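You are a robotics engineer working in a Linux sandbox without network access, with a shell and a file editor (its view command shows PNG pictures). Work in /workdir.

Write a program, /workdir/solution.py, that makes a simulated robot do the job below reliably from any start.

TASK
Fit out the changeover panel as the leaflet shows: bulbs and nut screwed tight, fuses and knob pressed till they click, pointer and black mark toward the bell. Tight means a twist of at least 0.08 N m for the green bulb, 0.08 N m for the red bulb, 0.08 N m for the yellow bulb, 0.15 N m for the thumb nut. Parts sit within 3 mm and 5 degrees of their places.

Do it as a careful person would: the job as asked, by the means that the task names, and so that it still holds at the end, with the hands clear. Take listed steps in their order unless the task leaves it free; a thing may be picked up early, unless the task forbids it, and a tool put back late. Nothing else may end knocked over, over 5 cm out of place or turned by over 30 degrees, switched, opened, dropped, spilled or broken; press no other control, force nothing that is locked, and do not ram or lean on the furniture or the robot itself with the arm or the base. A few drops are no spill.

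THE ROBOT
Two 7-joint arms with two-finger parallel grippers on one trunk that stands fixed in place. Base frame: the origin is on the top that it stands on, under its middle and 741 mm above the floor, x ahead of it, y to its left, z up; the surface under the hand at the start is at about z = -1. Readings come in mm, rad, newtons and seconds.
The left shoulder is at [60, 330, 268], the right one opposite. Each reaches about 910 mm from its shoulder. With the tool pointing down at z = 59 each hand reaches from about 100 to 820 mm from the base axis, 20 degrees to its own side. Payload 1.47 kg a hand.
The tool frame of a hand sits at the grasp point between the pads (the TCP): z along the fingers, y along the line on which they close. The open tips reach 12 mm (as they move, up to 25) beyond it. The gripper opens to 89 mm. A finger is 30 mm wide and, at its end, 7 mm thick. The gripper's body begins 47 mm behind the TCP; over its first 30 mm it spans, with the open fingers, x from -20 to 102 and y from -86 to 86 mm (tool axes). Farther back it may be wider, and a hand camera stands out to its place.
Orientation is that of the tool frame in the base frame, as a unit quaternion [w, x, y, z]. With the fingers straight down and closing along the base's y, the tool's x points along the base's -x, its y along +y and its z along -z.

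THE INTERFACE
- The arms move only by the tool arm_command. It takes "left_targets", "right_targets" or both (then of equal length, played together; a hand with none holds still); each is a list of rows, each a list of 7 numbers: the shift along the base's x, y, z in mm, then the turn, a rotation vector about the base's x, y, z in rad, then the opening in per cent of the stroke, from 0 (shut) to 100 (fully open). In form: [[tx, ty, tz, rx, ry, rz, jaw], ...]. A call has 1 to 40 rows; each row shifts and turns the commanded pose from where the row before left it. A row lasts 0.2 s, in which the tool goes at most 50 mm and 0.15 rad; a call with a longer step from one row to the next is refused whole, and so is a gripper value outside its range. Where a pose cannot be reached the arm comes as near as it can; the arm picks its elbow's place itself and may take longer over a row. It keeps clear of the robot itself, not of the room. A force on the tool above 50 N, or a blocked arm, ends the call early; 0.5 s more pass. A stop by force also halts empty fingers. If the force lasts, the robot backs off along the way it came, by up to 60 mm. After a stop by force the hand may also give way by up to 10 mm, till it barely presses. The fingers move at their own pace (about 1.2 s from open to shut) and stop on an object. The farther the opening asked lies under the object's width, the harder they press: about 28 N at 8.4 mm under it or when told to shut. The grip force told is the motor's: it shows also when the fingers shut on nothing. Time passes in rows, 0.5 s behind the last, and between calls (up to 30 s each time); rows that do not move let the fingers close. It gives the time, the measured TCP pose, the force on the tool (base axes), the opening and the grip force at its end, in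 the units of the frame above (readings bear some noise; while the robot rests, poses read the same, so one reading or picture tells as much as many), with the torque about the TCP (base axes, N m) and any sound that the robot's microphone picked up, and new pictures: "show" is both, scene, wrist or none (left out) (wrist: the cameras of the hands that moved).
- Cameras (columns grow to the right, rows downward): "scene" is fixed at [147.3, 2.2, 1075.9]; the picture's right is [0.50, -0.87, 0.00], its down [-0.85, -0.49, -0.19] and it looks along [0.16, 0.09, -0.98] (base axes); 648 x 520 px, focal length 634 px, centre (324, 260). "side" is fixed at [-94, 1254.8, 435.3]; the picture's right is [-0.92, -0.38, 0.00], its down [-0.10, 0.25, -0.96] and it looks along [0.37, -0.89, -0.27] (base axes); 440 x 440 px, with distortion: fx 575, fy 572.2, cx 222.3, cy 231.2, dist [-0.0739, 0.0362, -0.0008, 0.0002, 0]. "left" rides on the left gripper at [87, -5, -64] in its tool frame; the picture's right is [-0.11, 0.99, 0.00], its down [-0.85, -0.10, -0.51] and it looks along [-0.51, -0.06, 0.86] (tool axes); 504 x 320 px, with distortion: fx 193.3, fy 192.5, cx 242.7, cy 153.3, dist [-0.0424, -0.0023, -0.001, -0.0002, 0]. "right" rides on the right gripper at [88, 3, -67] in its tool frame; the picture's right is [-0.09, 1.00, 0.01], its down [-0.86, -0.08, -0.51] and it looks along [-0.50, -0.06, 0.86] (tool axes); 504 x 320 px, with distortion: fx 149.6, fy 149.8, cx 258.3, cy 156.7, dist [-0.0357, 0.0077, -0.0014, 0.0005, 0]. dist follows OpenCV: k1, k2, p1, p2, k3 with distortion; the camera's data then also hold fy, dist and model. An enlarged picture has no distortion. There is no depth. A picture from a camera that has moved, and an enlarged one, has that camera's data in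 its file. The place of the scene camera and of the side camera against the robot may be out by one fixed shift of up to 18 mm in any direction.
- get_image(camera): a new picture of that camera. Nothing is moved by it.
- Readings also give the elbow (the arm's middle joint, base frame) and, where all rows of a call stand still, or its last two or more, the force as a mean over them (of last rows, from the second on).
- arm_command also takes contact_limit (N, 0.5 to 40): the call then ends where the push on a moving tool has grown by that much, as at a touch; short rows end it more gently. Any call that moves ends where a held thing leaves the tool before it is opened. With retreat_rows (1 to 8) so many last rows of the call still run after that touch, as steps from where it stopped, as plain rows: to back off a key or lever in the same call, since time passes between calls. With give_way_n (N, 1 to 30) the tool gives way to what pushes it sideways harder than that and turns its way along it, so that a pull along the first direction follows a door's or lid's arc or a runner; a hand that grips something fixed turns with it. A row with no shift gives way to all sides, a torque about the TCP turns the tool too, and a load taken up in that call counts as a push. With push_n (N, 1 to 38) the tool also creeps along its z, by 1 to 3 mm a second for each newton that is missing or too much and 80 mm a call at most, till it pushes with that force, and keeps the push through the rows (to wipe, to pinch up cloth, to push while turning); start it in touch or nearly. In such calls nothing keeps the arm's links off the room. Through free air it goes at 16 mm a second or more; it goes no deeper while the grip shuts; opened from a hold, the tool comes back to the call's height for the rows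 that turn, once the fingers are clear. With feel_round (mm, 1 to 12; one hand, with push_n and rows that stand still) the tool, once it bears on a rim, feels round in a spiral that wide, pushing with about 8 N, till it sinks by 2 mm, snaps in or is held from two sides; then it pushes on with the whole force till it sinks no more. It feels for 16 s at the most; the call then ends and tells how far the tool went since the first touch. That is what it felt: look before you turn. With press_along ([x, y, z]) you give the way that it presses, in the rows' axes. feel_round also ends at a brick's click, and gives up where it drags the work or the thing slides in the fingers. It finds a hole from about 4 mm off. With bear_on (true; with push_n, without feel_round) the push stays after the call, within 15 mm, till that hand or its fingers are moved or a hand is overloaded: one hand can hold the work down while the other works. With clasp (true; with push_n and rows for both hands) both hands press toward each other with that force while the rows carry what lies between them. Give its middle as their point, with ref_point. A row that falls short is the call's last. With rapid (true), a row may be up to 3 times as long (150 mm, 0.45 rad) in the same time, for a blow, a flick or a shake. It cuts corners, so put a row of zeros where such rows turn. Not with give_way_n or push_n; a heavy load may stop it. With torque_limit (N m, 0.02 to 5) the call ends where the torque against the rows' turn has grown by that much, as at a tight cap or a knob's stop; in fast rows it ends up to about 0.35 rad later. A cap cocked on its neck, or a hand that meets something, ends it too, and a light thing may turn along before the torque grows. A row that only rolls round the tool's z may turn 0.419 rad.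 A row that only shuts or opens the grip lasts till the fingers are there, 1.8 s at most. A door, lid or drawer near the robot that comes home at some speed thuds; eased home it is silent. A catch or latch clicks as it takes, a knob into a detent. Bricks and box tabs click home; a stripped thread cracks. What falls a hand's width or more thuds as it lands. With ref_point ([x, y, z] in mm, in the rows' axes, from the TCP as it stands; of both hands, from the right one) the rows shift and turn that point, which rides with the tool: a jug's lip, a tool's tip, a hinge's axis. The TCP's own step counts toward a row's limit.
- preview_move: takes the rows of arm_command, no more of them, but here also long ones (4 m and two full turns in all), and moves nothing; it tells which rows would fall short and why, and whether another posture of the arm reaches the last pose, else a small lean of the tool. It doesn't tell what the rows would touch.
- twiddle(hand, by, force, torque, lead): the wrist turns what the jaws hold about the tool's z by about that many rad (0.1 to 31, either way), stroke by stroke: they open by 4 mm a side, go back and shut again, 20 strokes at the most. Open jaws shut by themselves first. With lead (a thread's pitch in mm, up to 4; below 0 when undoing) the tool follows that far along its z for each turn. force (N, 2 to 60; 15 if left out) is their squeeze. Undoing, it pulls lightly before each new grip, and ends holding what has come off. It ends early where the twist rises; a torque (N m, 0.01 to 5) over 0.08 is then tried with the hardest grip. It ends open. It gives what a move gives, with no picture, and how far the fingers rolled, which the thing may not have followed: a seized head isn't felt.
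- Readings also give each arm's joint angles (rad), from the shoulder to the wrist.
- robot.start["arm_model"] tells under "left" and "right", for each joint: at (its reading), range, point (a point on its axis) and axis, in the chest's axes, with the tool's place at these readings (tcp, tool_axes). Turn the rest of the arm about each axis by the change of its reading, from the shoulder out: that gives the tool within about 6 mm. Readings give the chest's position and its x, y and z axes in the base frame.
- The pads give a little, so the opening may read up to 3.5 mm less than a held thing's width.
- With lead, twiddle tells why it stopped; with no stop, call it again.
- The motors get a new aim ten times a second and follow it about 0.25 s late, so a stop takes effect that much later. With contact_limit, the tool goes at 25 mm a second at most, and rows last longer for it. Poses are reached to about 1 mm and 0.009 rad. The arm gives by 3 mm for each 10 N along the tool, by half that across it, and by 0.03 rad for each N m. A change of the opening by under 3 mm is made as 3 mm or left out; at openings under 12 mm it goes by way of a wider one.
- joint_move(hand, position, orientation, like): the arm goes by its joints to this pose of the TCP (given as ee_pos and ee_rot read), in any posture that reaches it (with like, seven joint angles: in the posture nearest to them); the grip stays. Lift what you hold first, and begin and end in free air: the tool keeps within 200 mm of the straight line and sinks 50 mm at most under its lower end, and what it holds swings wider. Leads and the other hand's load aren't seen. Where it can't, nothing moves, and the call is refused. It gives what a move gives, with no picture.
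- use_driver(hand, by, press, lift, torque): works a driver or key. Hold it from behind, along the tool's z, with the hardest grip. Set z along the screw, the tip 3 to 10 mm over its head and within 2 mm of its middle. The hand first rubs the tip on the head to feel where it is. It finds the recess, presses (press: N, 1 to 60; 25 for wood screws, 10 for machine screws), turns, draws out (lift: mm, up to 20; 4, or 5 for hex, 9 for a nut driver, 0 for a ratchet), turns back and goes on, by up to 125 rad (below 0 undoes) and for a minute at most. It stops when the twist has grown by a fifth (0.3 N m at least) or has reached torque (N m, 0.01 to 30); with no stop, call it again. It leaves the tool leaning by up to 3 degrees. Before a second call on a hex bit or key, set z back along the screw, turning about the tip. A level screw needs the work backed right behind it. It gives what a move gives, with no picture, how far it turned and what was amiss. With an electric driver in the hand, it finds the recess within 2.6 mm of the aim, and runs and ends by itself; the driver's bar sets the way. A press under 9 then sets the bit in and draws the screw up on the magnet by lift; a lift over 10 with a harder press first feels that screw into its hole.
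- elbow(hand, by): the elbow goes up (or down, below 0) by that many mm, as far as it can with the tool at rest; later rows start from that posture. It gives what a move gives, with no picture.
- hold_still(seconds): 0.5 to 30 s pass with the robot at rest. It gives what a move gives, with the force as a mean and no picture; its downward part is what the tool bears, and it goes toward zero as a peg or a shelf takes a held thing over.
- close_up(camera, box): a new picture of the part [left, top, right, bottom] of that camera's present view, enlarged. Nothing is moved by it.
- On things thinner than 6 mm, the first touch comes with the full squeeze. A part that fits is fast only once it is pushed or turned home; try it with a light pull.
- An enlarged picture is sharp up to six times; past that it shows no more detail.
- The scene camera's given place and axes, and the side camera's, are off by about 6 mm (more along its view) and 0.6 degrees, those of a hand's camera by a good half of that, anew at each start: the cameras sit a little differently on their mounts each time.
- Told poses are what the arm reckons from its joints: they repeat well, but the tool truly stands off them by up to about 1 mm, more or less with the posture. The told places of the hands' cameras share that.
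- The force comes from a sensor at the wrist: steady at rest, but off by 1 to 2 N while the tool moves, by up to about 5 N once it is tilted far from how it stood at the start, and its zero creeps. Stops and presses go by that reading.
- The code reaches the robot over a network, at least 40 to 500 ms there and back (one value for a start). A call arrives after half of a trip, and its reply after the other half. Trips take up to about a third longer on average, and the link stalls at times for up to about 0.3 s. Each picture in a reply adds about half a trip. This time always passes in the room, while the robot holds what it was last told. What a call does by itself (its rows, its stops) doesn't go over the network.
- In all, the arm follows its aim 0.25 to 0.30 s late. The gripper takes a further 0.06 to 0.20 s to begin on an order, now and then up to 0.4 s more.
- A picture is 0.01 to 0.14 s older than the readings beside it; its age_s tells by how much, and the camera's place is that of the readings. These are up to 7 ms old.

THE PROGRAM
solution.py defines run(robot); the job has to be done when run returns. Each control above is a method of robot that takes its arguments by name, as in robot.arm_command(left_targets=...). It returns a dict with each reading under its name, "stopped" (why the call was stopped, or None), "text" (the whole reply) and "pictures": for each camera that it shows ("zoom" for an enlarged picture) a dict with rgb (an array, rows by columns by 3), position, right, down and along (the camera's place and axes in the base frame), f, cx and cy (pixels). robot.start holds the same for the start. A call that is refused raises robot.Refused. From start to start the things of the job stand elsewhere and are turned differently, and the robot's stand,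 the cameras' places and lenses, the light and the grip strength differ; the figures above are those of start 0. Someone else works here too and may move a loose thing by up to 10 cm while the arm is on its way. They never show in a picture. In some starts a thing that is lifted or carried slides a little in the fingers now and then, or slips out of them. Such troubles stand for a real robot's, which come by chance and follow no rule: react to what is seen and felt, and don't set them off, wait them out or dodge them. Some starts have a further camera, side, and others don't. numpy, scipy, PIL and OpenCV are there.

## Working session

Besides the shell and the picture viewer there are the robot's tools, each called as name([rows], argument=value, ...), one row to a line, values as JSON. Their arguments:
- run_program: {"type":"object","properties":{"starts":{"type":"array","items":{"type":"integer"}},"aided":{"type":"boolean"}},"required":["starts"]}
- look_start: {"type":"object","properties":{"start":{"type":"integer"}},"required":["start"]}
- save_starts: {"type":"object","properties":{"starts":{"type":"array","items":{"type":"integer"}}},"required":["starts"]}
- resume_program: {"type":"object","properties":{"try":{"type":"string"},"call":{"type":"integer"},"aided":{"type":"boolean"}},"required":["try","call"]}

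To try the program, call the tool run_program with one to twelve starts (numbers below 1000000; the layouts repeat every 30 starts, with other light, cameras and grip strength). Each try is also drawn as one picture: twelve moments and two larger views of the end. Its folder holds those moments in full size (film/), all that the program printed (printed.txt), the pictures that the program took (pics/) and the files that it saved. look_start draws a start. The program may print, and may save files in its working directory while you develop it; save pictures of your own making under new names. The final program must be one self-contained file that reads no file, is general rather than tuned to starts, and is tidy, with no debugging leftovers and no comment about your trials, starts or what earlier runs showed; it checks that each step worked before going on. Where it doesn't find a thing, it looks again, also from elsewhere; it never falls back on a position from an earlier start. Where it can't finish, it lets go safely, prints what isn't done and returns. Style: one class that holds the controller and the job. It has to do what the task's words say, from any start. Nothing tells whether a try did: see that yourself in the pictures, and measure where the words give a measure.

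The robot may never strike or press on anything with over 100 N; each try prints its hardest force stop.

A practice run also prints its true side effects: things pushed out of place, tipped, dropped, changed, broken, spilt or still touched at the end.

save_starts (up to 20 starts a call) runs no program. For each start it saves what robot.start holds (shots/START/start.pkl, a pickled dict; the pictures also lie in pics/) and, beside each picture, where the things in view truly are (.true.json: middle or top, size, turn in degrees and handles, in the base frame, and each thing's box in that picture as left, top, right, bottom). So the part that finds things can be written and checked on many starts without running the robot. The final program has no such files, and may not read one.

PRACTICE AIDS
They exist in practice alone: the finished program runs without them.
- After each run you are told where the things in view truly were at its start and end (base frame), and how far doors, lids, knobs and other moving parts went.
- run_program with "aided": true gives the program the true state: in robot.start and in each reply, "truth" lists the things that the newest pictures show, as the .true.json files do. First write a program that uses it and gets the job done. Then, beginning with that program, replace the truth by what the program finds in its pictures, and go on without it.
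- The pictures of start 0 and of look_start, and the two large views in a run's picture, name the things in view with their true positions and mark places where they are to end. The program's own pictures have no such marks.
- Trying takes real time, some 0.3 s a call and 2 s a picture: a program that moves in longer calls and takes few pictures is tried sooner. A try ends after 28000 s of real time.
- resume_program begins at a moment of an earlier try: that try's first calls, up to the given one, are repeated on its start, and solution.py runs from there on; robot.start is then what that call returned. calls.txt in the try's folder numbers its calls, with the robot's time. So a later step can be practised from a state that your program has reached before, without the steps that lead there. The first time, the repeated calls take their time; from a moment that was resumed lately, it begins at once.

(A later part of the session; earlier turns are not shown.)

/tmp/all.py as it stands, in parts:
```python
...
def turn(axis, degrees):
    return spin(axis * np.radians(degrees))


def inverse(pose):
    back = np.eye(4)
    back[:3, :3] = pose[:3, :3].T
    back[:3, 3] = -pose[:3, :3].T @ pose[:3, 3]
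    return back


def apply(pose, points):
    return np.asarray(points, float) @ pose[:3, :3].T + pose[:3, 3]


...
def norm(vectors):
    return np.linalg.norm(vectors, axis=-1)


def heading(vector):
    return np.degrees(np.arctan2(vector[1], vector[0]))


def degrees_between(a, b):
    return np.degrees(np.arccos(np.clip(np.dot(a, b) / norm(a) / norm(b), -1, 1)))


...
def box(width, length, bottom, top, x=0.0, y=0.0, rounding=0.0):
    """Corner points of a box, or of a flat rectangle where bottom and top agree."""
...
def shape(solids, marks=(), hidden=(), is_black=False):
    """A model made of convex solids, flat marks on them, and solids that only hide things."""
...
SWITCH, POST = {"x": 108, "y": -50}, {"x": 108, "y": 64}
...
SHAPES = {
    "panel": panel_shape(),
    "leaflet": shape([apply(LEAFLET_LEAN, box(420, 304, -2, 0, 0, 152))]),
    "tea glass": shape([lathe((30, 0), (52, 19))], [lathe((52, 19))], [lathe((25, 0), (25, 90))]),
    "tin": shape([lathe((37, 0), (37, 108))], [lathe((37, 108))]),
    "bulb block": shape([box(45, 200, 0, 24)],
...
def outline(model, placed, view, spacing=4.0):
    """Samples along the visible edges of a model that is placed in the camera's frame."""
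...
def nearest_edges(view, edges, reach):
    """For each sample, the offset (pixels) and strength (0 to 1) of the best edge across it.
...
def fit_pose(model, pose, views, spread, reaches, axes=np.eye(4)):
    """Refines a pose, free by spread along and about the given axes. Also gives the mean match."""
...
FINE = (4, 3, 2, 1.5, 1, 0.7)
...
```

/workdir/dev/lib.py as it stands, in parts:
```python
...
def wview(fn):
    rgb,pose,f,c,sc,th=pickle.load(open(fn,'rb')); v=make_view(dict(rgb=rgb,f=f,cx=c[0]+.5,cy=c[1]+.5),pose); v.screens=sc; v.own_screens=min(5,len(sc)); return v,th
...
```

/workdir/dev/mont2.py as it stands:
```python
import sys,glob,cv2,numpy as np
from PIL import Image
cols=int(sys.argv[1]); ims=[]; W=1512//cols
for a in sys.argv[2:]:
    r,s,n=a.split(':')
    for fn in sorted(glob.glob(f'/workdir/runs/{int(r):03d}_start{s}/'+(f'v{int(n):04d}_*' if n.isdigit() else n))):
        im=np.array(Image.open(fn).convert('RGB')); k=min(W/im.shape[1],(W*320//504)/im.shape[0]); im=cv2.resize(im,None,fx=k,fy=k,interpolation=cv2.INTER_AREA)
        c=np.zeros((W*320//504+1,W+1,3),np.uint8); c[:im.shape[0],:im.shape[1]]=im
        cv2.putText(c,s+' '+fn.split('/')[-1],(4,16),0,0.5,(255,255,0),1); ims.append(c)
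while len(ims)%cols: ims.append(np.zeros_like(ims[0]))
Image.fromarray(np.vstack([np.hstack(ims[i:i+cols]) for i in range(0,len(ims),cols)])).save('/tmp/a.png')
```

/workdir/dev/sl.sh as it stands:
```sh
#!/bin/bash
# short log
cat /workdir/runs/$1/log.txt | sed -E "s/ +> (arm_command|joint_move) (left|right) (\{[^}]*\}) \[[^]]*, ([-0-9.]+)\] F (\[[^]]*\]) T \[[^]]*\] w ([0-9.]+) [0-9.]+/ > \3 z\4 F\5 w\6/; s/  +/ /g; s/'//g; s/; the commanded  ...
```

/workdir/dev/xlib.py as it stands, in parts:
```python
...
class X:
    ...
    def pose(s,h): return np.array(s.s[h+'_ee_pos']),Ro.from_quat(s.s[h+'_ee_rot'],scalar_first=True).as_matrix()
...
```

View /tmp/a.png

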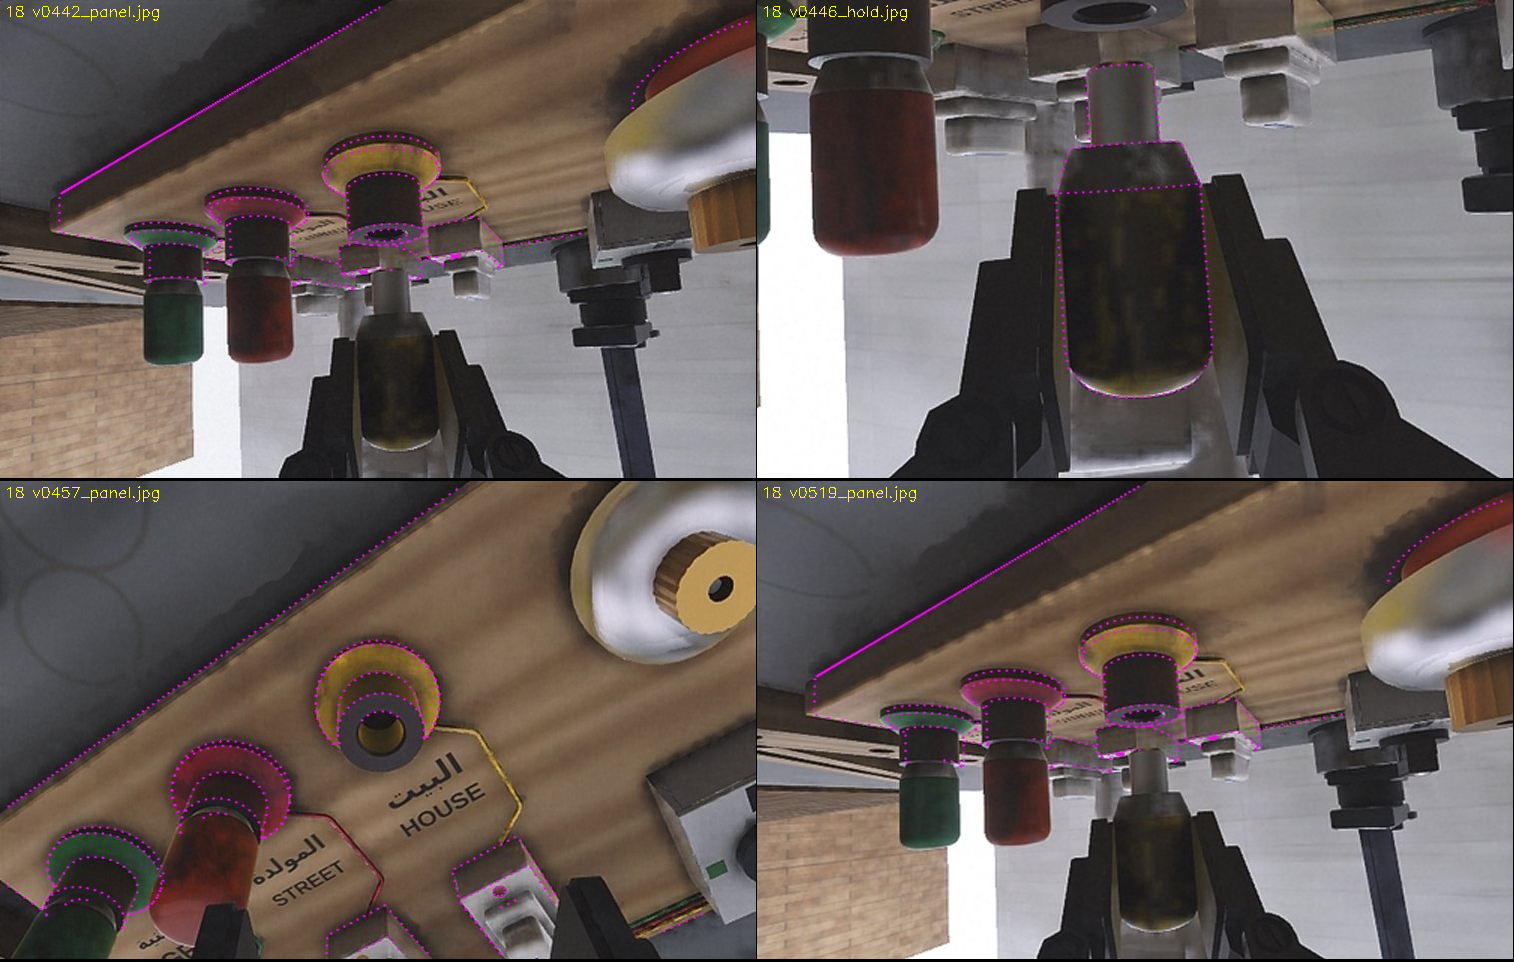

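```bash
cd /workdir && cat > dev/sight.py <<'E'
exec(open('/workdir/dev/lib.py').read())
import re
for run in sorted(glob.glob('/workdir/runs/'+sys.argv[1]+'_*')):
    sts=sorted(int(re.findall(r'st(\d+)\.pkl',x)[0]) for x in glob.glob(run+'/st*.pkl'))
    W=sorted(glob.glob(run+'/w*_panel.pkl'))
    if not W: continue
    P0=pickle.load(open(f'{run}/st{sts[1]}.pkl','rb'))['fixtures']['panel']
    log=open(run+'/log.txt').read().split('\n'); print(run)
    for fn in W:
        n=int(fn[-14:-10]); i=[k for k,l in enumerate(log) if f'c{n}] panel' in l][0]
        nx=[l for l in log[i:] if '] sunk' in l or '] inspect' in l][0]
        if 'sunk' not in nx: continue
        pl=[l for l in log[:i] if '] PLAN' in l][-1]; spot=np.array(re.findall(r'\[([^\]]*)\]',pl)[-1].split(),float)
        v,th=wview(fn); d=spot-v.pose[:3,3]; A=turn(Z,heading(d))[:3,:3]; el=degrees_between(d,d*[1,1,0])
        out=[]
        for sp in ([3,3,.5,.002,.002,.02],[3,3,3,.01,.01,.02],[.5,.5,.7,.003,.003,.005]):
            p,m=fit_pose(SHAPES['panel'],P0,[v],sp,(6,*FINE)); out.append(f"{((apply(p@inverse(P0),spot)-spot)@A).round(1)} {m:.2f}")
        k=nx.split('sunk ')[1]; h=float(k.split('[')[1].split()[2])
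        if el<45 or h>9: print(f'  {n} el{el:.0f}',*out,'|',k.split('[')[0],h)
E
python3 dev/sight.py 031
```

```text
/workdir/runs/031_start10
  94 el22 [ 0.3  0.1 -0.3] 0.85 [ 0.3  0.1 -0.3] 0.86 [ 0.3  0.1 -0.3] 0.86 | fuse  4.56
  239 el43 [-0.1  0.4 -0.1] 0.86 [-0.1  0.2 -0. ] 0.86 [-0.1  0.3 -0. ] 0.86 | knob  0.69
/workdir/runs/031_start11
  187 el44 [1.5 0.1 0. ] 0.73 [ 1.3 -0.2  0.6] 0.74 [1.4 0.1 0.2] 0.73 | cover  5.61
  192 el44 [ 1.6  0.1 -0.3] 0.73 [ 1.3 -0.1  0.3] 0.75 [ 1.4  0.2 -0.1] 0.74 | cover  10.03
  306 el20 [ 2.   0.4 -1. ] 0.72 [ 1.9  0.4 -1.1] 0.73 [ 0.1  0.3 -0.4] 0.75 | green bulb  7.69
  397 el22 [ 0.9 -0.  -0. ] 0.83 [ 1.  -0.  -0.1] 0.83 [ 0.4 -0.1  0.2] 0.83 | yellow bulb  7.9
/workdir/runs/031_start14
  199 el38 [ 1.8 -0.5 -0.4] 0.73 [ 1.9 -0.5 -0.4] 0.73 [ 1.7 -0.5 -0.3] 0.73 | cover  -0.11
  323 el28 [ 0.9  0.4 -0.6] 0.87 [ 0.9  0.4 -0.7] 0.87 [ 0.8  0.4 -0.6] 0.87 | green bulb  6.93
  375 el29 [ 0.4 -0.1 -0.2] 0.85 [ 0.5 -0.  -0.2] 0.85 [ 0.4 -0.  -0.2] 0.86 | red bulb  7.02
/workdir/runs/031_start18
  116 el28 [ 0.7 -0.  -0.3] 0.87 [ 0.7  0.  -0.3] 0.87 [ 0.6 -0.  -0.3] 0.87 | fuse  3.75
  255 el33 [-0.8 -0.1  0.7] 0.91 [-0.8 -0.1  0.7] 0.91 [-0.7 -0.1  0.7] 0.91 | knob  10.46
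  260 el31 [-0.9 -0.1  0.8] 0.91 [-1.  -0.2  0.9] 0.91 [-0.8 -0.1  0.8] 0.91 | knob  10.97
  315 el44 [ 0.7  0.  -0.4] 0.90 [ 0.6 -0.1 -0.4] 0.91 [ 0.6 -0.1 -0.4] 0.90 | nut  5.74
  376 el22 [0.  0.2 0.1] 0.84 [0.  0.2 0. ] 0.84 [0.  0.2 0. ] 0.84 | green bulb  7.52
  408 el15 [-0.4  0.2  0.2] 0.87 [-0.4  0.2  0.1] 0.87 [-0.4  0.2  0.1] 0.87 | red bulb  7.89
  442 el22 [ 4.4  0.6 -1.3] 0.73 [ 4.6  0.6 -1.5] 0.72 [ 1.5  0.3 -0.7] 0.64 | yellow bulb  16.51
  447 el21 [ 4.6  0.5 -0.6] 0.75 [ 4.8  0.5 -0.8] 0.75 [-0.4  0.2  0.5] 0.82 | yellow bulb  16.56
  519 el23 [ 5.1  0.4 -0.9] 0.74 [ 5.3  0.4 -1.1] 0.73 [-0.1  0.1  0.5] 0.81 | yellow bulb  16.61
  524 el22 [ 5.   0.1 -0.9] 0.75 [ 5.2  0.1 -1.1] 0.75 [-0.1 -0.1  0.3] 0.80 | yellow bulb  16.57
/workdir/runs/031_start36
  250 el52 [ 0.2 -0.4 -0.3] 0.84 [ 0.2 -0.3 -0.2] 0.83 [ 0.2 -0.3 -0.3] 0.83 | knob  10.98
  255 el51 [ 0.3 -0.5 -0.2] 0.82 [ 0.2 -0.3 -0.1] 0.82 [ 0.3 -0.4 -0.1] 0.82 | knob  10.19
/workdir/runs/031_start4
  100 el20 [0.8 0.1 0.2] 0.80 [0.9 0.2 0.3] 0.80 [0.8 0.1 0.3] 0.80 | fuse  6.36
  196 el30 [-1.   0.5 -0.4] 0.89 [-1.   0.5 -0.4] 0.89 [-0.9  0.5 -0.4] 0.89 | fuse  4.31
/workdir/runs/031_start48
  183 el31 [-0.4 -0.8 -0.4] 0.91 [-0.4 -0.8 -0.4] 0.91 [-0.4 -0.8 -0.4] 0.91 | fuse  4.34
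  320 el43 [-1.5  3.2  0.2] 0.80 [-1.   0.   0.9] 0.86 [-0.3  0.7 -0.1] 0.82 | nut  9.89
  325 el41 [-1.4  2.8 -0. ] 0.83 [ 0.3 -0.4 -0.8] 0.86 [ 0.6 -0.1 -0.7] 0.84 | nut  9.77
  381 el23 [ 0.9  0.3 -0.3] 0.86 [ 0.9  0.3 -0.3] 0.86 [ 0.8  0.3 -0.3] 0.85 | green bulb  7.28
  417 el14 [0.6 0.2 0.7] 0.82 [0.6 0.2 0.7] 0.82 [0.6 0.2 0.7] 0.82 | red bulb  8.44
  455 el23 [-0.   0.8 -0.5] 0.81 [-0.   0.8 -0.5] 0.80 [-0.   0.8 -0.5] 0.81 | yellow bulb  6.81
/workdir/runs/031_start6
  255 el55 [0.1 0.5 0.6] 0.92 [0.2 0.1 0.6] 0.92 [0.  0.5 0.7] 0.92 | knob  10.5
  356 el32 [-0.6  0.4  0.2] 0.82 [-0.5  0.4  0.3] 0.81 [-0.5  0.4  0.2] 0.81 | gong  -0.11
  417 el16 [1.1 0.2 0.2] 0.82 [1.2 0.2 0.1] 0.82 [0.7 0.1 0.3] 0.82 | green bulb  7.64
  455 el20 [ 0.1  0.8 -0. ] 0.92 [ 0.1  0.8 -0. ] 0.92 [ 0.1  0.7 -0. ] 0.91 | red bulb  7.19
  517 el19 [ 0.6  0.4 -0.1] 0.88 [ 0.6  0.4 -0.1] 0.88 [ 0.4  0.4 -0. ] 0.88 | yellow bulb  7.4
/workdir/runs/031_start7
  62 el26 [0.1 0.6 0. ] 0.82 [0.1 0.6 0. ] 0.82 [0.  0.6 0.1] 0.82 | fuse  3.35
  311 el23 [ 0.  -0.2 -0.1] 0.85 [ 0.  -0.2 -0.1] 0.85 [ 0.  -0.2 -0.1] 0.85 | green bulb  7.32
  362 el23 [-0.  -0.5 -0. ] 0.81 [-0.1 -0.5 -0. ] 0.82 [-0.  -0.5 -0.1] 0.81 | red bulb  7.43
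  415 el23 [-1.3 -0.8  0.2] 0.82 [-1.3 -0.8  0.2] 0.83 [-0.9 -0.8  0. ] 0.81 | yellow bulb  7.33
```

```bash
cd /workdir && cat > dev/sight.py <<'E'
exec(open('/workdir/dev/lib.py').read())
import re
ALL=[]
for run in sorted(glob.glob('/workdir/runs/'+sys.argv[1]+'_*')):
    sts=sorted(int(re.findall(r'st(\d+)\.pkl',x)[0]) for x in glob.glob(run+'/st*.pkl'))
    W=sorted(glob.glob(run+'/w*_panel.pkl'))
    if not W: continue
    P0=pickle.load(open(f'{run}/st{sts[1]}.pkl','rb'))['fixtures']['panel']
    log=open(run+'/log.txt').read().split('\n')
    for fn in W:
        n=int(fn[-14:-10]); i=[k for k,l in enumerate(log) if f'c{n}] panel' in l][0]
        pl=[l for l in log[:i] if '] PLAN' in l][-1]; spot=np.array(re.findall(r'\[([^\]]*)\]',pl)[-1].split(),float)
        v,th=wview(fn); d=spot-v.pose[:3,3]; A=turn(Z,heading(d))[:3,:3]; el=degrees_between(d,d*[1,1,0])
        out=[]
        for sp in ([3,3,.5,.002,.002,.02],[3,3,2,.006,.006,.02]):
          for R in ((6,*FINE),(2,2,*FINE[2:]),(1,1,1,.7,.7)):
            p,m=fit_pose(SHAPES['panel'],P0,[v],sp,R); out.append([*((apply(p@inverse(P0),spot)-spot)@A),m])
        out=np.array(out); ALL.append(out)
        if np.ptp(out[:,:2],axis=0).max()>0.9: print(run[-8:],n,f'el{el:.0f}',pl.split()[3],*[f'{o[:2].round(1)}{o[3]:.2f}' for o in out])
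ALL=np.array(ALL); e=norm(ALL[...,:2]); print(len(e),np.sqrt((e**2).mean(0)),e.max(0))
for cols in ([0,1,2],[3,4,5],[0,2],[3,5],[0,1,2,3,4,5]):
  for pen in (0,.01,.03):
    k=(ALL[:,cols,3]-pen*e[:,cols]).argmax(1); x=e[:,cols][np.arange(len(e)),k]; print(cols,pen,np.sqrt((x**2).mean()).round(2),np.sort(x)[-4:])
E
python3 dev/sight.py 031; for r in runs/031_* runs/02[0-9]_*; do grep -B1 "sunk knob\|sunk nut" $r/log.txt | grep -o "sunk .*\|first touch: [^]]*\]" | sed 's/  */ /g' | cut -d' ' -f2-6 | tr '\n' ' '; echo ${r##*/}; done | grep knob
```

```text
_start11 187 el44 cover [1.5 0.1]0.73 [1.5 0.1]0.73 [-0.2  0.1]0.71 [ 1.3 -0.1]0.74 [ 1.3 -0.1]0.74 [-0.1  0.1]0.71
_start11 192 el44 cover [1.6 0.1]0.73 [1.6 0.1]0.73 [-0.1  0.2]0.70 [1.4 0. ]0.74 [1.4 0. ]0.74 [-0.1  0.2]0.70
_start11 306 el20 green [2.  0.4]0.72 [0.1 0.3]0.76 [0.1 0.3]0.76 [2.  0.4]0.72 [0.2 0.3]0.76 [0.1 0.3]0.76
_start14 199 el38 cover [ 1.8 -0.5]0.73 [ 1.8 -0.5]0.73 [-0.1 -0.8]0.73 [ 1.9 -0.5]0.73 [ 1.9 -0.5]0.73 [-0.1 -0.8]0.73
_start18 442 el22 yellow [4.4 0.6]0.73 [-0.8  0.4]0.79 [-0.7  0.4]0.79 [4.6 0.6]0.73 [-0.8  0.4]0.79 [-0.8  0.4]0.79
_start18 447 el21 yellow [4.6 0.5]0.75 [-0.4  0.3]0.82 [-0.4  0.3]0.82 [4.8 0.5]0.75 [-0.4  0.2]0.82 [-0.4  0.2]0.82
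_start18 519 el23 yellow [5.1 0.4]0.74 [-0.1  0.1]0.82 [-0.1  0.1]0.81 [5.3 0.4]0.73 [-0.1  0.1]0.81 [-0.1  0.1]0.82
_start18 524 el22 yellow [5.  0.1]0.75 [-0.1 -0.1]0.79 [-0.1 -0.1]0.79 [5.1 0.1]0.75 [-0.1 -0.1]0.79 [-0.1 -0.1]0.80
_start36 80 el81 fuse [1.8 0.5]0.89 [1.8 0.5]0.89 [0.3 0. ]0.59 [1.8 0.5]0.90 [1.8 0.5]0.90 [0.2 0.1]0.60
1_start4 232 el46 cover [ 1.8 -0.1]0.76 [ 1.8 -0.1]0.76 [0.2 0.2]0.68 [ 1.7 -0.2]0.78 [ 1.7 -0.2]0.78 [0.2 0.2]0.68
_start48 320 el43 nut [-1.5  3.2]0.80 [ 0.5 -0.1]0.85 [ 0.5 -0.1]0.85 [-0.4  0.1]0.85 [ 0.5 -0.1]0.85 [ 0.5 -0.1]0.85
_start48 325 el41 nut [-1.4  2.8]0.83 [ 0.4 -0.3]0.85 [ 0.3 -0.3]0.85 [ 0.5 -0.3]0.86 [ 0.3 -0.3]0.85 [ 0.3 -0.3]0.85
117 [1.28 0.8  0.71 1.23 0.8  0.71] [5.09 1.91 1.61 5.31 1.92 1.62]
[0, 1, 2] 0 0.78 [1.59 1.61 1.76 1.91]
[0, 1, 2] 0.01 0.78 [1.59 1.61 1.76 1.91]
[0, 1, 2] 0.03 0.76 [1.59 1.61 1.76 1.91]
[3, 4, 5] 0 0.77 [1.55 1.62 1.72 1.87]
[3, 4, 5] 0.01 0.77 [1.55 1.62 1.72 1.87]
[3, 4, 5] 0.03 0.76 [1.55 1.62 1.72 1.87]
[0, 2] 0 0.78 [1.59 1.61 1.76 1.91]
[0, 2] 0.01 0.78 [1.59 1.61 1.76 1.91]
[0, 2] 0.03 0.76 [1.59 1.61 1.76 1.91]
[3, 5] 0 0.78 [1.57 1.62 1.72 1.87]
[3, 5] 0.01 0.77 [1.57 1.62 1.72 1.87]
[3, 5] 0.03 0.76 [1.57 1.62 1.72 1.87]
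[0, 1, 2, 3, 4, 5] 0 0.78 [1.55 1.62 1.72 1.87]
[0, 1, 2, 3, 4, 5] 0.01 0.77 [1.55 1.62 1.72 1.87]
[0, 1, 2, 3, 4, 5] 0.03 0.76 [1.5  1.62 1.72 1.87]
knob [-0.09 -0.31 0.69 -0.31 nut [-0.21 0.14 5.42 0.15 031_start10
knob [ 0.36 0.55 0.15 nut [-0.41 0.06 5.85 0.19 031_start11
knob [0.49 0.17 1.07 0.19 nut [-0.67 0.59 5.14 0.14 031_start14
knob [ 0.17 0.02 10.46 knob [ 0.41 -0.02 10.97 touch: [-1.5, 1.5, -8.9] knob [ 0.35 -0.44 1.46 nut [ 0.11 0.16 5.74 031_start18
knob [-0.3 0.11 10.98 -0.29 knob [-0.23 -0.86 10.19 -0.21 touch: [-0.6, -1.1, -8.6] knob [-0.11 -0.95 1.7 1.42 031_start36
knob [ 0.23 0.73 1.58 nut [ 0.16 0.29 9.89 nut [-0.1 0.49 9.77 0.31 touch: [-4.0, -0.1, -4.2] nut [-3.74 -0.27 5.61 0.55 031_start48
knob [-0.11 0.16 10.5 0.05 knob [ 0.2 0.59 1.57 nut [-0.3 -0.18 5.91 -0.34 031_start6
knob [ 0.25 0.1 0.27 nut [ 0.17 -0.29 5.23 031_start7
knob [-0.21 -0.76 1.96 -0.32 nut [ 0.33 -0.12 6.01 022_start0
knob [ 0.85 -0.36 9.04 knob [ 0.32 -0.79 8.58 touch: [-2.0, 0.6, -9.7] knob [ 0.35 -2.07 -1.06 nut [-0.15 0.49 5.4 0.09 022_start1
knob [ 0.14 0.78 9.15 knob [0.28 0.92 9.12 0.01 touch: [-4.2, -0.4, -10.8] knob [-0.11 -2.38 -1.72 1.17 nut [-0.2 -0.06 5.8 -0.27 022_start13
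knob [-0.4 -0.8 8.77 -0.33 knob [ 0.18 0.97 9.5 touch: [-3.8, -0.8, -10.6] knob [ 0.05 -1.92 -1.33 nut [0.22 0.1 5.88 0.09 022_start16
knob [ 0.55 -0.46 1.05 nut [-0.24 -0.09 5.7 0.13 022_start2
knob [-0.92 0.04 9.6 -0.03 knob [-1.32 0.3 9.25 -0.2 touch: [-4.1, -1.4, -10.6] knob [ 0.08 -2.93 -1.32 nut [-0.26 -0.02 5.78 0.03 022_start3
knob [ 0.18 0.25 11.51 knob [-0.11 -0.4 11.11 -0.07 touch: [-1.1, 1.2, -9.1] knob [ 0.06 -0.76 2.12 nut [ 0.12 0.09 5.81 022_start5
knob [-0.5 -0.13 9.7 -0.13 knob [-0.2 -0.89 9.36 -0.22 touch: [-1.7, 0.0, -9.8] knob [-0.39 -1.92 -0.54 0.57 nut [ 0.01 -0.05 5.66 022_start8
knob [-0.02 -0.07 1.61 -0.17 nut [ 0.16 -0.15 5.79 022_start9
knob [ 0.35 -0.38 10.62 knob [ 0.31 -0.47 9.92 touch: [-0.5, 1.2, -8.5] knob [ 0.33 -0.5 1.44 nut [-0.5 0.2 5.64 -0.01 023_start2grep: runs/024_start6/log.txt: No such file or directory
```

```bash
cd /workdir && python3 dev/mont2.py 2 031:11:187 031:14:199 031:4:232 031:48:320;  dev/sl.sh 031_start11 200 | grep -A22 "PLAN cover"
```

```text
[277 c170] PLAN cover right True 0.78 66 84 15.08 [ 424.3 -441.9 -0.76] 0.39 [ 357.13 -257.26 21.14] 0.00
[284 c175] refit cover 0.92 [ 0.01 -1.26 -0.55 -0.16 -0.09 -0.17] 0.92 0.03
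[289 c178] refit cover 0.74 [-0. -0.12 -0.06 -0.06 -0.05 0. ] 0.74 0.07
[292 c180] gripped 65.90 66 22.80 [-0.3 0.6 0.5]
[293 c182] hold cover 0.83 [-0.03 0.01 -0.17 -0.19 0.36 -0.1 ] 65.90
[299 c186] hold cover 0.84 [ 0.01 0.03 0.05 -0.02 -0.1 -0.09] 65.90
[299 c187] panel 0.73 [-0.8 1.11 0.02] [ 0.02 0.12 -0.07]
[300 c189] > {push_n: 5} z54.2 F[0.3, -3.6, 0.7] w65.90 []
[304 c189] sunk cover [ 0.91 0.06 5.61 -0.17 -0.04 0.3 ]
[306 c191] hold cover 0.83 [-0.01 0.02 -0.02 -0.02 0.05 -0.02] 65.90
[306 c192] panel 0.73 [-0.01 0.05 -0.36] [0.06 0.14 0.1 ]
[308 c194] > {push_n: 5} z58.6 F[1.3, -4.8, 1.0] w65.90 []
[312 c194] sunk cover [ 1.08 -0.22 10.03 -0.08 -0.26 -0.12]
[312 c195] > {push_n: 5, feel_round: 2} z48.5 F[4.7, 2.4, -3.7] w65.90 [the right tool went since the first touch: [-1.5, 0.5, 0.0]]
[331 c195] sunk cover [-0.28 -1.89 -0.04 -0.54 0.62 0.61]
[331 c196] > {push_n: 2} z48.5 F[0.0, 1.5, 0.5] w65.90 []
[336 c199] inspect cover 0.91 [-0.17 -1.78 -0.01 -0.06 0.18 0.55]
[336 c199] SAVED 199
[336 c199] PLAN knob right True 1.09 12 30 0.03 [ 319.01 -520.28 -0.87] 0.03 [ 356.31 -256.1 51.94] 0.00
[341 c203] refit knob 0.93 [ 0.11 -0. -0.44 0.28 -0.06 -0.9 ] 0.94 0.57
[345 c206] refit knob 0.84 [-0.24 0.19 -0.55 0.24 -0.08 -0.42] 0.85 0.29
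[348 c208] gripped 12.00 12 24.90 [0.1 0.2 0. ]
[349 c210] hold knob 0.79 [ 0.06 -0.18 0.07 -0.03 -0.03 0.02] 12.00
```

View /tmp/a.png

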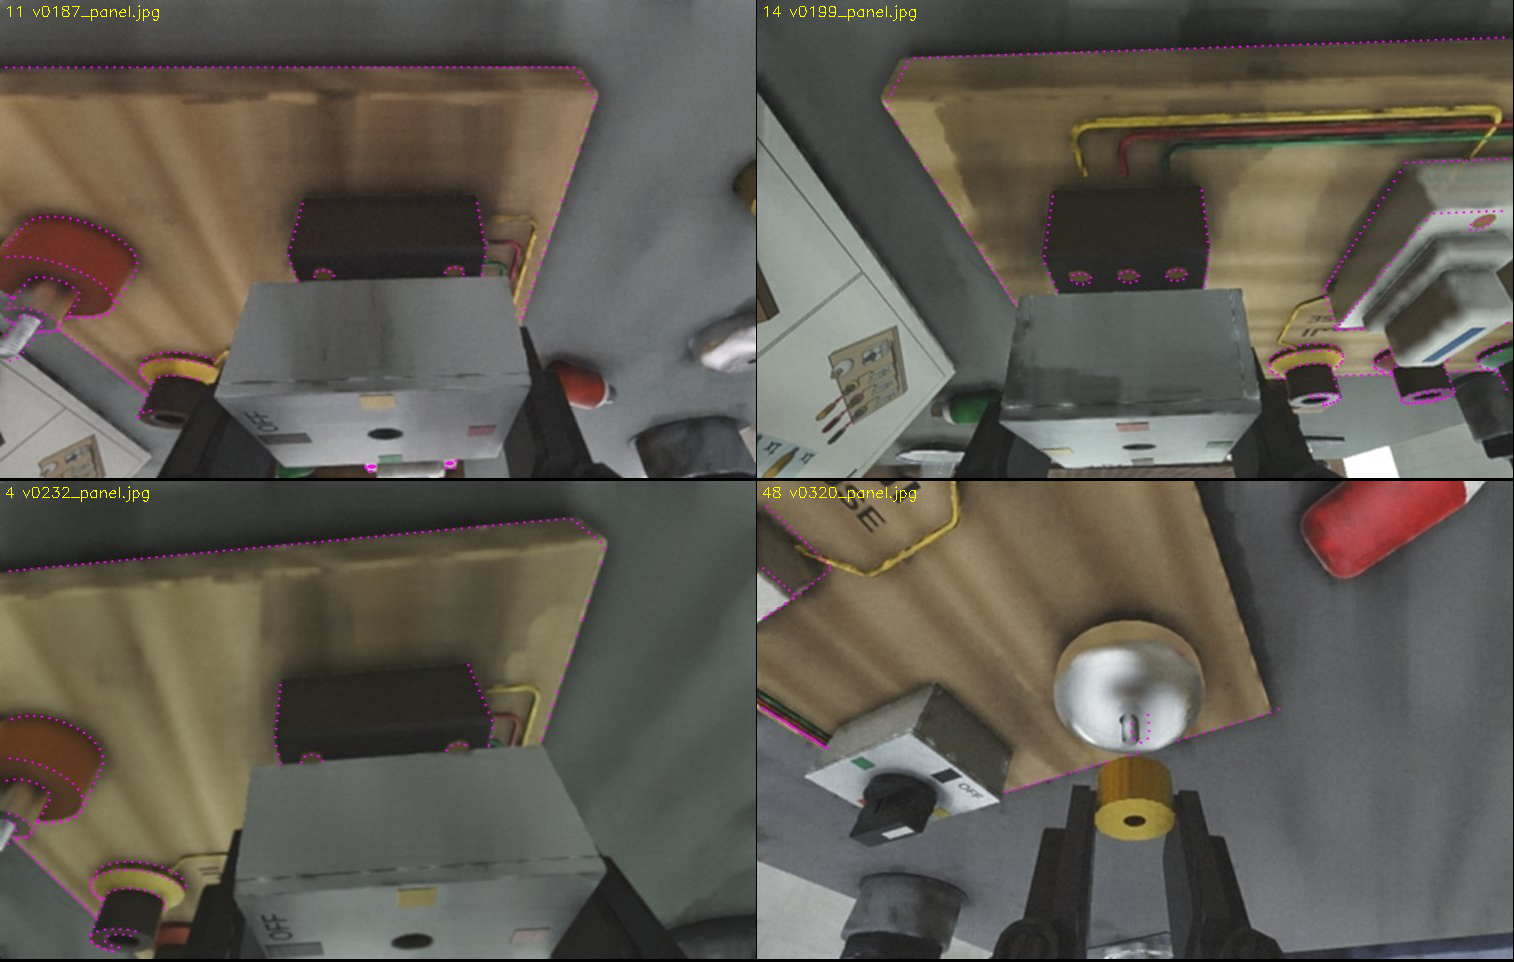

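```bash
cd /workdir && cat > /tmp/t.py <<'E'
exec(open('/workdir/dev/lib.py').read())
import re
M=SHAPES['panel']; pieces=[M.points[a:b] for a,b in M.spans]; ns=len(M.solids)
inner=shape(pieces[1:ns],pieces[ns:],[pieces[0]])
sharp=shape([box(330,220,0,22),box(46.4,58.4,22,48,**SWITCH),*pieces[2:ns]],pieces[ns:])
R=[]
for run in sorted(glob.glob('/workdir/runs/031_*')):
    sts=sorted(int(re.findall(r'st(\d+)\.pkl',x)[0]) for x in glob.glob(run+'/st*.pkl'))
    for fn in sorted(glob.glob(run+'/w*_panel.pkl')):
        P0=pickle.load(open(f'{run}/st{sts[1]}.pkl','rb'))['fixtures']['panel']
        v,th=wview(fn)
        if len(outline(inner,inverse(v.pose)@P0,v,3).pixels)<250: continue
        p,m=fit_pose(inner,P0,[v],[1,1,.5,.002,.002,.005],(2,*FINE[2:]))
        e=outline(sharp,inverse(v.pose)@p,v,3); off,st=nearest_edges(v,e,2.5)
        a,b=sharp.points[e.first],sharp.points[e.second]
        for key in {(k,*np.round((x+y)/2)) for k,x,y in zip(e.piece,a,b) if k<2}:
            s=(e.piece==key[0])&(np.round((a+b)/2)==key[1:]).all(1)&(st>.3)
            if s.sum()>8: R.append((key,np.median((off/e.scale)[s])))
for key in sorted({k for k,_ in R}):
    x=np.array([d for k,d in R if k==key]); print(np.array(key).astype(int),len(x),np.percentile(x,[15,50,85]))
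E
python3 /tmp/t.py
```

```text
[   0 -165 -110   11] 1 [-1.07 -1.07 -1.07]
[   0 -165    0    0] 7 [-1.58 -0.23  0.01]
[   0 -165    0   22] 44 [-0.85 -0.51 -0.26]
[   0 -165  110   11] 8 [-1.24 -0.76 -0.55]
[   0    0 -110    0] 5 [-1.72 -1.18 -0.92]
[   0    0 -110   22] 62 [-0.82 -0.52 -0.37]
[  0   0 110   0] 37 [-1.35 -0.7  -0.06]
[  0   0 110  22] 44 [-0.92 -0.65 -0.17]
[   0  165 -110   11] 3 [-0.78 -0.73 -0.66]
[  0 165   0   0] 7 [-2.14 -0.72 -0.14]
[  0 165   0  22] 21 [-0.63 -0.29  0.04]
[  1  85 -79  35] 1 [-0.17 -0.17 -0.17]
[  1  85 -50  22] 2 [-0.55 -0.45 -0.35]
[  1  85 -50  48] 2 [-1.04 -1.03 -1.03]
[  1 108 -79  22] 1 [-0.65 -0.65 -0.65]
[  1 108 -79  48] 2 [-0.59 -0.53 -0.47]
[  1 108 -21  22] 1 [0.3 0.3 0.3]
[  1 108 -21  48] 2 [-0.56 -0.52 -0.49]
[  1 131 -79  35] 4 [-0.6  -0.51 -0.46]
[  1 131 -50  22] 3 [-0.84 -0.72 -0.69]
[  1 131 -21  35] 3 [-0.73 -0.7  -0.5 ]
```

```bash
cd /workdir && cat > dev/sight.py <<'E'
exec(open('/workdir/dev/lib.py').read())
import re
M=SHAPES['panel']; pieces=[M.points[a:b] for a,b in M.spans]; ns=len(M.solids)
sw=pieces[1].copy(); sw[:,2]=np.maximum(sw[:,2],22)
M1=shape([pieces[0],sw,*pieces[2:ns]],pieces[ns:])
M2=shape([pieces[0],sw,*pieces[2:ns]],pieces[ns:],[box(340,230,-1,4)])
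ALL=[]
for run in sorted(glob.glob('/workdir/runs/'+sys.argv[1]+'_*')):
    sts=sorted(int(re.findall(r'st(\d+)\.pkl',x)[0]) for x in glob.glob(run+'/st*.pkl'))
    W=sorted(glob.glob(run+'/w*_panel.pkl'))
    if not W: continue
    P0=pickle.load(open(f'{run}/st{sts[1]}.pkl','rb'))['fixtures']['panel']
    log=open(run+'/log.txt').read().split('\n')
    for fn in W:
        n=int(fn[-14:-10]); i=[k for k,l in enumerate(log) if f'c{n}] panel' in l][0]
        pl=[l for l in log[:i] if '] PLAN' in l][-1]; spot=np.array(re.findall(r'\[([^\]]*)\]',pl)[-1].split(),float)
        v,th=wview(fn); d=spot-v.pose[:3,3]; A=turn(Z,heading(d))[:3,:3]; el=degrees_between(d,d*[1,1,0])
        out=[]
        for mod in (M,M1,M2):
          for R in ((6,*FINE),(2,2,*FINE[2:]),(1.5,1.5,1,1,.7)):
            p,m=fit_pose(mod,P0,[v],[3,3,.5,.002,.002,.02] if R[0]>2 else [1,1,.5,.002,.002,.006],R); out.append([*((apply(p@inverse(P0),spot)-spot)@A),m])
        out=np.array(out); ALL.append(out)
        if norm(out[1::3,:2]).max()>1.4: print(run[-8:],n,f'el{el:.0f}',pl.split()[3],*[f'{o[:2].round(1)}{o[3]:.2f}' for o in out[[1,4,6,7,8]]])
ALL=np.array(ALL); e=norm(ALL[...,:2]); print(len(e),np.sqrt((e**2).mean(0)),e.max(0),ALL[...,3].min(0),sep='\n')
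for cols in ([0,1],[3,4],[6,7],[6,8]):
  for pen in (0,.02):
    k=(ALL[:,cols,3]-pen*e[:,cols]).argmax(1); x=e[:,cols][np.arange(len(e)),k]; print(cols,pen,np.sqrt((x**2).mean()).round(2),np.sort(x)[-4:])
E
python3 dev/sight.py 031
```

```text
_start11 187 el44 cover [1.5 0.1]0.73 [1.5 0.1]0.72 [0.2 0.1]0.78 [0.2 0.1]0.78 [0.2 0.1]0.78
_start11 192 el44 cover [1.5 0.2]0.73 [1.6 0.1]0.72 [0.2 0.2]0.77 [0.2 0.2]0.77 [0.2 0.2]0.77
_start11 215 el53 knob [-1.6  0.2]0.82 [-1.6  0.2]0.82 [-2.2 -0. ]0.83 [-2.1  0. ]0.83 [-2.1  0. ]0.83
_start14 199 el38 cover [ 1.8 -0.5]0.73 [ 1.8 -0.5]0.72 [ 0.  -0.8]0.80 [ 0.  -0.8]0.80 [ 0.  -0.8]0.80
_start36 80 el81 fuse [1.8 0.5]0.89 [1.8 0.5]0.89 [1.8 0.5]0.89 [1.8 0.5]0.89 [0.4 0.1]0.59
_start36 188 el81 fuse [0.2 1.6]0.87 [0.2 1.6]0.87 [0.2 1.6]0.87 [0.2 1.6]0.87 [0.2 1.6]0.87
1_start4 232 el46 cover [ 1.7 -0.1]0.76 [ 1.8 -0.1]0.76 [0.5 0.1]0.78 [0.5 0.1]0.78 [0.5 0.1]0.78
_start48 464 el65 yellow [-0.6  1. ]0.83 [-0.6  1. ]0.83 [-1.1  1. ]0.89 [-1.1  1. ]0.89 [-1.1  1. ]0.89
1_start7 415 el23 yellow [-1.2 -0.8]0.82 [-1.2 -0.8]0.82 [-0.4 -0.7]0.90 [-0.4 -0.7]0.90 [-0.4 -0.7]0.90
117
[1.28 0.79 0.77 1.28 0.79 0.77 0.9  0.71 0.69]
[5.09 1.9  1.88 5.09 1.9  1.88 3.73 2.13 2.11]
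[0.72 0.73 0.59 0.72 0.72 0.59 0.77 0.77 0.59]
[0, 1] 0 0.8 [1.61 1.76 1.89 1.9 ]
[0, 1] 0.02 0.8 [1.61 1.76 1.89 1.9 ]
[3, 4] 0 0.8 [1.61 1.77 1.88 1.9 ]
[3, 4] 0.02 0.8 [1.61 1.77 1.88 1.9 ]
[6, 7] 0 0.79 [1.61 1.9  2.13 3.73]
[6, 7] 0.02 0.71 [1.49 1.61 1.9  2.13]
[6, 8] 0 0.79 [1.61 1.91 2.11 3.73]
[6, 8] 0.02 0.71 [1.49 1.61 1.91 2.11]
```

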